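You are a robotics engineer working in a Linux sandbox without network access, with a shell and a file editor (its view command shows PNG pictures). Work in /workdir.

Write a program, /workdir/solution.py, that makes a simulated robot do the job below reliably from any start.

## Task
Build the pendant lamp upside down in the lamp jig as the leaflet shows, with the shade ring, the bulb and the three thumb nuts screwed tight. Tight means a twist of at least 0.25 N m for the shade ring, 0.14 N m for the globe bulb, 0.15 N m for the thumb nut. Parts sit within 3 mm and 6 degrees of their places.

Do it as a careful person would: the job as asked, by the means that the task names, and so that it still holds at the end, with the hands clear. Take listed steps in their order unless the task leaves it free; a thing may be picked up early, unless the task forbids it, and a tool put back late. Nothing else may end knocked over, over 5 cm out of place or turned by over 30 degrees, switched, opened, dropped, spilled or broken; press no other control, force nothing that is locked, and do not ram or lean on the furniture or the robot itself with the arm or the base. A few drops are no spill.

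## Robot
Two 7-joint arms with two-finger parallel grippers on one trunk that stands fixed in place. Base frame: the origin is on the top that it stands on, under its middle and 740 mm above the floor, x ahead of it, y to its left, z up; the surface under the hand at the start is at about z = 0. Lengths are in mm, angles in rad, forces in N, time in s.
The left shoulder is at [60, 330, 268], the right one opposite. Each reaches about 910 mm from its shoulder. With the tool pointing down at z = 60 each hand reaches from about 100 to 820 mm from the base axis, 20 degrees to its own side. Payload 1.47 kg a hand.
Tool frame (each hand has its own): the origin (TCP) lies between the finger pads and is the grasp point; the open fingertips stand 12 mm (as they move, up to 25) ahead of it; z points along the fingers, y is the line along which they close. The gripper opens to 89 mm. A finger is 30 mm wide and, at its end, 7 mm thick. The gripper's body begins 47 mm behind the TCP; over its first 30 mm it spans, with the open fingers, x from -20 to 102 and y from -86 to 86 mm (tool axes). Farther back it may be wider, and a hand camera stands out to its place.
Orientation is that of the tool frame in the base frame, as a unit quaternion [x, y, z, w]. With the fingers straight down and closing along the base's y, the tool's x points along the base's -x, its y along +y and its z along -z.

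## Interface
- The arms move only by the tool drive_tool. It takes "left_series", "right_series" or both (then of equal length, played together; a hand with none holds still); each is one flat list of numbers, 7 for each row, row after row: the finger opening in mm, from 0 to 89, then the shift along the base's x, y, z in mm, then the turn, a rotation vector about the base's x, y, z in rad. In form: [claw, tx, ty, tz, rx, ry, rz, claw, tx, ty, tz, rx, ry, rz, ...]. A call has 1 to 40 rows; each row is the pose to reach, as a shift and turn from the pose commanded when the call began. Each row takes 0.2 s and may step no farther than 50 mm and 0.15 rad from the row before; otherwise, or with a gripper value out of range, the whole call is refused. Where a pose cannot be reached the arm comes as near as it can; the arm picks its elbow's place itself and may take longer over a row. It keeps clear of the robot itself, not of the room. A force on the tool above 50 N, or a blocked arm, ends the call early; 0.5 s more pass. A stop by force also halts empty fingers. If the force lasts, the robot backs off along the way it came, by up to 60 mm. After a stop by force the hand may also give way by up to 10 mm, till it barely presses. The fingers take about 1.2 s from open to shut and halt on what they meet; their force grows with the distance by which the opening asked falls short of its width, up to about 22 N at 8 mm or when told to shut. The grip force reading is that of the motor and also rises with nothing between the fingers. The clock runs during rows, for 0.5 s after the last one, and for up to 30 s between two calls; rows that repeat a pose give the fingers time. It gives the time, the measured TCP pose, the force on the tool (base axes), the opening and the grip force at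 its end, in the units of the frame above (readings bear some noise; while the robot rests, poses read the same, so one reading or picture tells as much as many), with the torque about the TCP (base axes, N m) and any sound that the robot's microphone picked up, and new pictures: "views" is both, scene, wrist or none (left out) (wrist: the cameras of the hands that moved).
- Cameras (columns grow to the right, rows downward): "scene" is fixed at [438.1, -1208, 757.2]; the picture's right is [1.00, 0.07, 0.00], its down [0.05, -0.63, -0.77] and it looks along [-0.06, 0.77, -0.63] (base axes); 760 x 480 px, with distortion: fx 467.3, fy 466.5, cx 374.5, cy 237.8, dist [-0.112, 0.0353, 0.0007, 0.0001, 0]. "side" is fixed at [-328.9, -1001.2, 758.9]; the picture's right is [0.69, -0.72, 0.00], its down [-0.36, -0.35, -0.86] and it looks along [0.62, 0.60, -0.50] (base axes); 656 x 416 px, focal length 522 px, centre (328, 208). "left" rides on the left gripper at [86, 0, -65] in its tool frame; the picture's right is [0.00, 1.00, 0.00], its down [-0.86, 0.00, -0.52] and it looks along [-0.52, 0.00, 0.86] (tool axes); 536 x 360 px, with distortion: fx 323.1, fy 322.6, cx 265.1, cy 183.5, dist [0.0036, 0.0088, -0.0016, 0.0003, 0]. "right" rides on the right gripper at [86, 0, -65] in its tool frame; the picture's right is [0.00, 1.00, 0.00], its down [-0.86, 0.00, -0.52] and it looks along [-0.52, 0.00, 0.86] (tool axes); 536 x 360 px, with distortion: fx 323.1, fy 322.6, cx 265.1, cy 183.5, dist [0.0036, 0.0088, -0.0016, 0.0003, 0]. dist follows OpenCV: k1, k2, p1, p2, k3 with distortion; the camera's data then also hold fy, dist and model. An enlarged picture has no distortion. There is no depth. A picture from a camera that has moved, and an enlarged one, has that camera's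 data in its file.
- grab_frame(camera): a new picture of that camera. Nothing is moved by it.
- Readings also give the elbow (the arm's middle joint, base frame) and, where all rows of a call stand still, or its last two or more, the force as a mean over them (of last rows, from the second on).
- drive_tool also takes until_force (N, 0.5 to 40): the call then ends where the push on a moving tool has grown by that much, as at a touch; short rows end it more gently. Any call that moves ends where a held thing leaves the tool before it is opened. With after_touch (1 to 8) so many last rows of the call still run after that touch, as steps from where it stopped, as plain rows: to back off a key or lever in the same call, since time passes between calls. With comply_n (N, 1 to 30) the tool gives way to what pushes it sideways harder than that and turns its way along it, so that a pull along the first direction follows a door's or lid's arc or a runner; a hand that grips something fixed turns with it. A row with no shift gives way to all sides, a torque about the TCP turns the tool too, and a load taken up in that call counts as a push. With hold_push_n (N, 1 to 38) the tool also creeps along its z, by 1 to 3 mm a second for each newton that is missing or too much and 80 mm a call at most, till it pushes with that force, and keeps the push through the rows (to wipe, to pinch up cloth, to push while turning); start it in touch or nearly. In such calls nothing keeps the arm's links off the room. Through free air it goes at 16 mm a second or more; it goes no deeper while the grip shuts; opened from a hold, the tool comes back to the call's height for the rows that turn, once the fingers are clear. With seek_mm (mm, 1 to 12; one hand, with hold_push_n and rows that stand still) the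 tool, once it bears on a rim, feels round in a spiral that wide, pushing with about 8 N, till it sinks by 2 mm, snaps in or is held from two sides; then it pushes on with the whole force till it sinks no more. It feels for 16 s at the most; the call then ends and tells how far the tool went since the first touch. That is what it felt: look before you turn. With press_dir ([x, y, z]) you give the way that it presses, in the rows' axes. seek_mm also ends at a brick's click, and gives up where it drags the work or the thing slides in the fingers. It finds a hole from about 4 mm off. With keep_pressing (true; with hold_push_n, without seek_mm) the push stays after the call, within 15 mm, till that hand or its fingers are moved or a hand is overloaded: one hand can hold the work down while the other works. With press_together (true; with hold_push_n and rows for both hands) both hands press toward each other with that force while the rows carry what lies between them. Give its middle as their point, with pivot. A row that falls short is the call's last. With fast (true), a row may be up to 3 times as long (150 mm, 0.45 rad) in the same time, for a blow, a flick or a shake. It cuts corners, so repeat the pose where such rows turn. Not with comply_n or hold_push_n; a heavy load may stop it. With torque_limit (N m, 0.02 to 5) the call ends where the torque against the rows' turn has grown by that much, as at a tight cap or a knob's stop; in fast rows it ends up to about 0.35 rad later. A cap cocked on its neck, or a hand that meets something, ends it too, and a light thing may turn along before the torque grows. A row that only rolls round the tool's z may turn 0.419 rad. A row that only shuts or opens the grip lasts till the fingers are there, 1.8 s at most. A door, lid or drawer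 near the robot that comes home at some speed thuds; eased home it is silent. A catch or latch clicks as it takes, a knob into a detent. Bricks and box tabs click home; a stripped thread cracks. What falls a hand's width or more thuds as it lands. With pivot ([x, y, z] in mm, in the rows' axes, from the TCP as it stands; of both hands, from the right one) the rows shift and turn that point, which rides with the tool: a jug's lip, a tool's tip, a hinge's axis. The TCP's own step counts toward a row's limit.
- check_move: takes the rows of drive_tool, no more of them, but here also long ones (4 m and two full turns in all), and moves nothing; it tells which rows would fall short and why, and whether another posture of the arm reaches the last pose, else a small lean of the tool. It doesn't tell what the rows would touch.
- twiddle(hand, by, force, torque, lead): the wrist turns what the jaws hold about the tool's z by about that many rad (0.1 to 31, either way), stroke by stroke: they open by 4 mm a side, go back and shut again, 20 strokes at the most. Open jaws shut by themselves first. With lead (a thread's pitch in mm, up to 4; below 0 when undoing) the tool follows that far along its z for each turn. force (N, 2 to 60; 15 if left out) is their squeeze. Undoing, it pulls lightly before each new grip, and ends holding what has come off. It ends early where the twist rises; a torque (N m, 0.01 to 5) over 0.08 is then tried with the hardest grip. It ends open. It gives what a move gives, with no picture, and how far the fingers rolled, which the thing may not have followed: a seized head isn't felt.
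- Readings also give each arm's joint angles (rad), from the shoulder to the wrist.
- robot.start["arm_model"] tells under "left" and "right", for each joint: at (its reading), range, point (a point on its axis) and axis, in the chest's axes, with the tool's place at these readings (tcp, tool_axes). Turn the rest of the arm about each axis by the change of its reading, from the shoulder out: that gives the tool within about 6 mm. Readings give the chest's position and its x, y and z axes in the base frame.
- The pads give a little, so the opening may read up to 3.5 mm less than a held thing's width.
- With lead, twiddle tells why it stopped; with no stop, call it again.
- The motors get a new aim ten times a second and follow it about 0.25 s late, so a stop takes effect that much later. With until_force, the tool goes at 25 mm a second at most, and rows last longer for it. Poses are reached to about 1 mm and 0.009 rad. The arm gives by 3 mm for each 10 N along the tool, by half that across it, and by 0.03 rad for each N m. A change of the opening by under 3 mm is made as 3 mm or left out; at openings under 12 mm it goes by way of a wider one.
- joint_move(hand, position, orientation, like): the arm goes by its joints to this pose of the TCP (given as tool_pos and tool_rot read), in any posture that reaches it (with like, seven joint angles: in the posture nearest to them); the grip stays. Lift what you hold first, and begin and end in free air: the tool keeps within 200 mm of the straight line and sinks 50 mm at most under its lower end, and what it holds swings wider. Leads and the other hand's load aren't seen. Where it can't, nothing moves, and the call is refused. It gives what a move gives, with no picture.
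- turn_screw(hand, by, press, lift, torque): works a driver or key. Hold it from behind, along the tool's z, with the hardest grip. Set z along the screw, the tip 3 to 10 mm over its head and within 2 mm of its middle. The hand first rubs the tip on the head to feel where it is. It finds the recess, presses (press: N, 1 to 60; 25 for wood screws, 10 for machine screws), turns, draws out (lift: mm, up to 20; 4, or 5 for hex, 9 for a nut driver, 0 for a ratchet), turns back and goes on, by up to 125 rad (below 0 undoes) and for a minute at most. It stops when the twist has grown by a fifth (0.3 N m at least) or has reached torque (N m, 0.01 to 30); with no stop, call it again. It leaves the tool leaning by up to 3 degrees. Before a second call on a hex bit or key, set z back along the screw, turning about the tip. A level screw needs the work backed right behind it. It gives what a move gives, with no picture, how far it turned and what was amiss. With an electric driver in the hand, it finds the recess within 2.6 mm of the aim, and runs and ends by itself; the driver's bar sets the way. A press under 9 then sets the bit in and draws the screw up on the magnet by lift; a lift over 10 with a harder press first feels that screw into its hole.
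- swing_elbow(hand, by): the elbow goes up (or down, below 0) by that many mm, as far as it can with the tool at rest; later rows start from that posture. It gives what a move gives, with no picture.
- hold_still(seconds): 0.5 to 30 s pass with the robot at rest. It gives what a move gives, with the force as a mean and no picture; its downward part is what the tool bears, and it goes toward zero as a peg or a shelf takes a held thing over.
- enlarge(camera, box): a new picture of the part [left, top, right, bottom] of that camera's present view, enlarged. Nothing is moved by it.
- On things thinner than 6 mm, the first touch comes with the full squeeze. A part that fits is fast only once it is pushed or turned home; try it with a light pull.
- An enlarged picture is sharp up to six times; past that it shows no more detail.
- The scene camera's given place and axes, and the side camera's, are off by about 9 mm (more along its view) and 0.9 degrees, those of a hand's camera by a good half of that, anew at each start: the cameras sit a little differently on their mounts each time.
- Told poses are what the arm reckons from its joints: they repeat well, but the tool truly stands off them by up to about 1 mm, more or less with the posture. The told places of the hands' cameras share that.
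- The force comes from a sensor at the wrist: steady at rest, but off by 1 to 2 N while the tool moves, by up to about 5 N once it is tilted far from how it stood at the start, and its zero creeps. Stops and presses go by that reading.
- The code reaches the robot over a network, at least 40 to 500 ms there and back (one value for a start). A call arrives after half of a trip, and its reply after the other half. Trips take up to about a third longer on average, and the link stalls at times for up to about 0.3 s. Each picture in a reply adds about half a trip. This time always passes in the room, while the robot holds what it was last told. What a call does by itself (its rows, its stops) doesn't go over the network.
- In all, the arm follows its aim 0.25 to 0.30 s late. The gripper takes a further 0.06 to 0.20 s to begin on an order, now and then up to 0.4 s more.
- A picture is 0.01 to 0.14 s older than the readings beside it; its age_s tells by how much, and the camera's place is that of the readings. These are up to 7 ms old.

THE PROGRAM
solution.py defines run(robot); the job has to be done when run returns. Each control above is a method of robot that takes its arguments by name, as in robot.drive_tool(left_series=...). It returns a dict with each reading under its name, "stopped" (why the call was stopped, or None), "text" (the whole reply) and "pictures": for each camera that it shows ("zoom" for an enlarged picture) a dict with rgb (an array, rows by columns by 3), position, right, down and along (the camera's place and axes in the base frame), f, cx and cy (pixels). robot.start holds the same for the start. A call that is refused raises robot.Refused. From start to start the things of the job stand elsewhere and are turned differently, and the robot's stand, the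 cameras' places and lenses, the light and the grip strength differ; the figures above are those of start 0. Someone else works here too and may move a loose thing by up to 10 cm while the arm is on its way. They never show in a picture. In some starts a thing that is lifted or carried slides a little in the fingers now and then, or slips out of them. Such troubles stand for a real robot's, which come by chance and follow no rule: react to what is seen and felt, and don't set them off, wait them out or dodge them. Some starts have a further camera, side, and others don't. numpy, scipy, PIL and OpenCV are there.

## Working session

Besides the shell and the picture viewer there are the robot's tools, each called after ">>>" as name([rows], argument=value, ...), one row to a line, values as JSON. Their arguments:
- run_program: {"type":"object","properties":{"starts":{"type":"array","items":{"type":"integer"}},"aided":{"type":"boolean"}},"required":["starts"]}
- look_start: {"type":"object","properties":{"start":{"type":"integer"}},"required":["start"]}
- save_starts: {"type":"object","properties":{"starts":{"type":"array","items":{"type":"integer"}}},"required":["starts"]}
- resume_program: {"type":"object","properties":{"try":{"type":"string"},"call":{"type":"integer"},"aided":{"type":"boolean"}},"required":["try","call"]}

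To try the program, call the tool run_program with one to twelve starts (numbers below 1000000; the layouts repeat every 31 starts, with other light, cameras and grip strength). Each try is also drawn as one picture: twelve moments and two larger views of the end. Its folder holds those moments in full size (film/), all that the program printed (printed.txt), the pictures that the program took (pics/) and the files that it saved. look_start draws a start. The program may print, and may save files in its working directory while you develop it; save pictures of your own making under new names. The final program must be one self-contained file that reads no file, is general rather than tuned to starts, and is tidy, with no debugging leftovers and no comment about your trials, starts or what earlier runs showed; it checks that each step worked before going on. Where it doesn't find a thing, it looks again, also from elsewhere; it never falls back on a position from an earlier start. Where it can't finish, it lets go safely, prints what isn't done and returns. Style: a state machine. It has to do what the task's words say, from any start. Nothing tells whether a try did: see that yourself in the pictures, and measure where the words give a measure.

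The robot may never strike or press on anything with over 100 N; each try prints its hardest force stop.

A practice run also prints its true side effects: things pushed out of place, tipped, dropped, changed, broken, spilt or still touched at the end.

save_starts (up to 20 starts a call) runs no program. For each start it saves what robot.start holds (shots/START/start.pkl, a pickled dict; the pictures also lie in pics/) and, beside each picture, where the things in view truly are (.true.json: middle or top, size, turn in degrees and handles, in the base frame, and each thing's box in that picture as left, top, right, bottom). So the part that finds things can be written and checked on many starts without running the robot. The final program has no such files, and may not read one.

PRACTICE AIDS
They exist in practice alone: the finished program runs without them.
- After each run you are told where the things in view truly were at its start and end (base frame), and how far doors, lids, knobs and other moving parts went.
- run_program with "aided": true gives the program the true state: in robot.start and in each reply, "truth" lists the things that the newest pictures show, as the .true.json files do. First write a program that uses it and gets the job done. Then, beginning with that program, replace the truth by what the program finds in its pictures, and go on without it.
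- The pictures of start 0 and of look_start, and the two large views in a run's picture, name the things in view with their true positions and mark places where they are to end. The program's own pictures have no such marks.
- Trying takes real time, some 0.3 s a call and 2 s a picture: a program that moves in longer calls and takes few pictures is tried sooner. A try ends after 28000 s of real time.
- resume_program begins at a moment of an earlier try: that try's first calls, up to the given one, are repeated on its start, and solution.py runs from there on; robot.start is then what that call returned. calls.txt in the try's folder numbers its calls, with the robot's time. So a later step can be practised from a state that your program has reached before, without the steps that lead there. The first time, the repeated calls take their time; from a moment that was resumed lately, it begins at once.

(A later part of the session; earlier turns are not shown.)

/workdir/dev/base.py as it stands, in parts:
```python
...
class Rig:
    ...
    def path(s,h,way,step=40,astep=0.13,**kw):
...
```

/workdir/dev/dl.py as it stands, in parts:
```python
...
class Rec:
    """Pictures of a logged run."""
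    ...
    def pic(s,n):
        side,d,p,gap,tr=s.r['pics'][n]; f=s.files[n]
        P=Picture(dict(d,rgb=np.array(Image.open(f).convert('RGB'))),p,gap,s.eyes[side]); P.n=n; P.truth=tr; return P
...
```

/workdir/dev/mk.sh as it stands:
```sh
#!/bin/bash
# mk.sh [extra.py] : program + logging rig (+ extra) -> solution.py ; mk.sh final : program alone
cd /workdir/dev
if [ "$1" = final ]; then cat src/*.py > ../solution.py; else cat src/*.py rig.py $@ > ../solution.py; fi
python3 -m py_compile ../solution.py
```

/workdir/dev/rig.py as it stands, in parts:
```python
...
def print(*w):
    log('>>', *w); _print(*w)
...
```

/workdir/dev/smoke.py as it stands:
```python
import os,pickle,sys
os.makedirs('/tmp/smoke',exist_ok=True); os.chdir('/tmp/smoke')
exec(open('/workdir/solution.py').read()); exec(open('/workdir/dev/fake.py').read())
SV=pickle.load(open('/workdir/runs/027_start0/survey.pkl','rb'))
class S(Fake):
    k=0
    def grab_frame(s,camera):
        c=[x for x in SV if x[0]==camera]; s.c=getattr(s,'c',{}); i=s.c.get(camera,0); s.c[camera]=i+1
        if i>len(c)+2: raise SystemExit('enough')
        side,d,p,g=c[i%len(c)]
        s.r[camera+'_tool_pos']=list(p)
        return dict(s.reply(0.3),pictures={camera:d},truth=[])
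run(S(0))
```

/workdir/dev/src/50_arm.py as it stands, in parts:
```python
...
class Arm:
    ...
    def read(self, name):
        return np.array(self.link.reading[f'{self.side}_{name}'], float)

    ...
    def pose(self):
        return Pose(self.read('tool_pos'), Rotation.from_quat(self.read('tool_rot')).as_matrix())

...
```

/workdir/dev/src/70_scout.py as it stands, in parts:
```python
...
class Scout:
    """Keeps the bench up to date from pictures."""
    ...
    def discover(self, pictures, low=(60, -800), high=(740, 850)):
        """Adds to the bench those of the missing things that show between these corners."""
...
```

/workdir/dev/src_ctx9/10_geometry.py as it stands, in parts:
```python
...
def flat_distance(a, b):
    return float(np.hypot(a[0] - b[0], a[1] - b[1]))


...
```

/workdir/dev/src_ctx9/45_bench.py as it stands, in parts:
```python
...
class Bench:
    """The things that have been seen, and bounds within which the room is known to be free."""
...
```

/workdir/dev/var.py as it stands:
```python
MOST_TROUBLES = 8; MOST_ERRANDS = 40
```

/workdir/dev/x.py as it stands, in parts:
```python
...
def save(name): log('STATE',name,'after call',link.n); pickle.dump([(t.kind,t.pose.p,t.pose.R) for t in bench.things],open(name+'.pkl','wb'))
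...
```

```bash
cd /workdir
cat > dev/c13.py <<'EOF'
# replay of discover on the surveys of logged runs
exec(open('/workdir/dev/dl.py').read())
for run in sys.argv[1:]:
    R=Rec(run); n0,things,_=R.r['bench'][0]; P=[R.pic(n) for n in R.r['pics'] if n<=n0]
    b=Bench(); b.shoulders=[np.array([60,330,268.]),np.array([60,-330,268.])]; sc=Scout(b,None); sc.discover(P)
    d=[(t.kind,round(min([flat_distance(t.pose.p,p[0]) for k,p,m in things if k==t.kind]+[999]),1)) for t in b.things]
    print(run,sc.missing,[x for x in d if x[1]>1.5],flush=True)
EOF
dev/mk.sh var.py; timeout 200 python3 dev/smoke.py | tail -3; (python3 dev/c13.py $(ls runs | grep "^036") > /tmp/a.txt 2>&1 &  python3 dev/c13.py $(ls runs | grep "^034") > /tmp/b.txt 2>&1; wait); cat /tmp/a.txt /tmp/b.txt
```

```text
GRIP: the fingers have missed the socket
036_start18 [] []
036_start20 [] []
036_start21 [] []
036_start22 [] []
036_start27 [] []
036_start28 [] []
036_start29 [] []
036_start35 [] []
036_start40 [] []
036_start41 [] []
036_start44 [] []
036_start57 [] []
034_start1 [] []
034_start11 [] []
034_start12 [] []
034_start14 [] []
034_start16 [] []
034_start23 [] []
034_start24 [] []
034_start25 ['rest'] [('jig', 1.9), ('bulb', 8.5), ('socket', 1.9), ('washer', 2.3), ('nut', 5.7)]
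034_start3 [] []
034_start30 [] []
034_start6 [] []
034_start7 [] []
enough
```

```bash
cd /workdir; cat dev/dryall.sh; timeout 570 bash dev/dryall.sh 2>&1 | cut -c1-150 | tail -40
```

```text
cd /workdir; (python3 dev/dry.py $(seq 0 2 30) > /tmp/a.txt 2>&1 & python3 dev/dry.py $(seq 1 2 30) > /tmp/b.txt 2>&1; wait)
cat /tmp/a.txt /tmp/b.txt | grep -v "^START\|lamp is built" | sed 's/  */ /g' | cut -c1-240 | uniq -c | head -90
      1 0 errands 16 sim 852 cpu 50 via [1] barred [0, 0]
      1 NOROUTE left shade [463. 194. 109.]->[431. -33. 241.] q0 [ 0.57 0.02 0.02 2.52 -1.18 0.77 -2.47] q1 [ 0.54 0.04 -0.02 2.11 0.9 0.99 -0.26] top
      1 2 errands 17 sim 851 cpu 56 via [2] barred [0, 0]
      1 4 errands 17 sim 887 cpu 43 via [2] barred [0, 0]
      1 6 errands 16 sim 854 cpu 33 via [2] barred [0, 0]
      1 8 errands 17 sim 856 cpu 32 via [3] barred [0, 0]
      1 NOROUTE left shade [414. 161. 109.]->[431. -33. 241.] q0 [ 0.77 0.03 0.01 2.49 -0.96 0.96 -2.36] q1 [ 0.54 0.04 -0.02 2.11 0.9 0.99 -0.26] top
      1 10 errands 18 sim 904 cpu 38 via [4] barred [0, 0]
      1 12 errands 15 sim 816 cpu 29 via [4] barred [0, 0]
      1 14 errands 15 sim 815 cpu 25 via [4] barred [0, 0]
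      1 16 errands 17 sim 883 cpu 37 via [4] barred [0, 0]
      1 18 errands 15 sim 810 cpu 27 via [4] barred [0, 0]
      1 20 errands 18 sim 883 cpu 33 via [4] barred [0, 0]
      1 22 errands 18 sim 883 cpu 40 via [4] barred [0, 0]
      1 24 errands 14 sim 786 cpu 31 via [4] barred [0, 0]
      1 26 errands 16 sim 841 cpu 37 via [4] barred [0, 0]
      1 28 errands 16 sim 827 cpu 26 via [4] barred [0, 0]
      1 30 errands 18 sim 896 cpu 22 via [4] barred [0, 0]
      1 NOROUTE left shade [450. 211. 109.]->[431. -33. 241.] q0 [ 0.59 0.04 0.02 2.49 -1.04 0.9 -2.4 ] q1 [ 0.54 0.04 -0.02 2.11 0.9 0.99 -0.26] tops
      1 1 errands 17 sim 854 cpu 43 via [1] barred [0, 0]
      1 3 errands 17 sim 863 cpu 38 via [1] barred [0, 0]
      1 5 errands 17 sim 854 cpu 37 via [1] barred [0, 0]
      1 7 errands 18 sim 899 cpu 40 via [1] barred [0, 0]
      1 NOROUTE left shade [397. 177. 109.]->[431. -33. 241.] q0 [ 0.74 -0.11 0.02 2.65 -1.1 0.85 -2.41] q1 [ 0.54 0.04 -0.02 2.11 0.9 0.99 -0.25] top
      1 9 errands 17 sim 877 cpu 63 via [2] barred [0, 0]
      1 11 errands 16 sim 836 cpu 27 via [2] barred [0, 0]
      1 13 errands 15 sim 813 cpu 32 via [2] barred [0, 0]
      1 15 errands 15 sim 814 cpu 24 via [2] barred [0, 0]
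      1 17 errands 15 sim 805 cpu 27 via [2] barred [0, 0]
      1 19 errands 18 sim 900 cpu 37 via [2] barred [0, 0]
      1 21 errands 17 sim 865 cpu 31 via [2] barred [0, 0]
      1 23 errands 16 sim 837 cpu 31 via [2] barred [0, 0]
      1 25 errands 15 sim 828 cpu 26 via [2] barred [0, 0]
      1 27 errands 16 sim 833 cpu 38 via [2] barred [0, 0]
      1 29 errands 16 sim 830 cpu 29 via [3] barred [0, 0]
```

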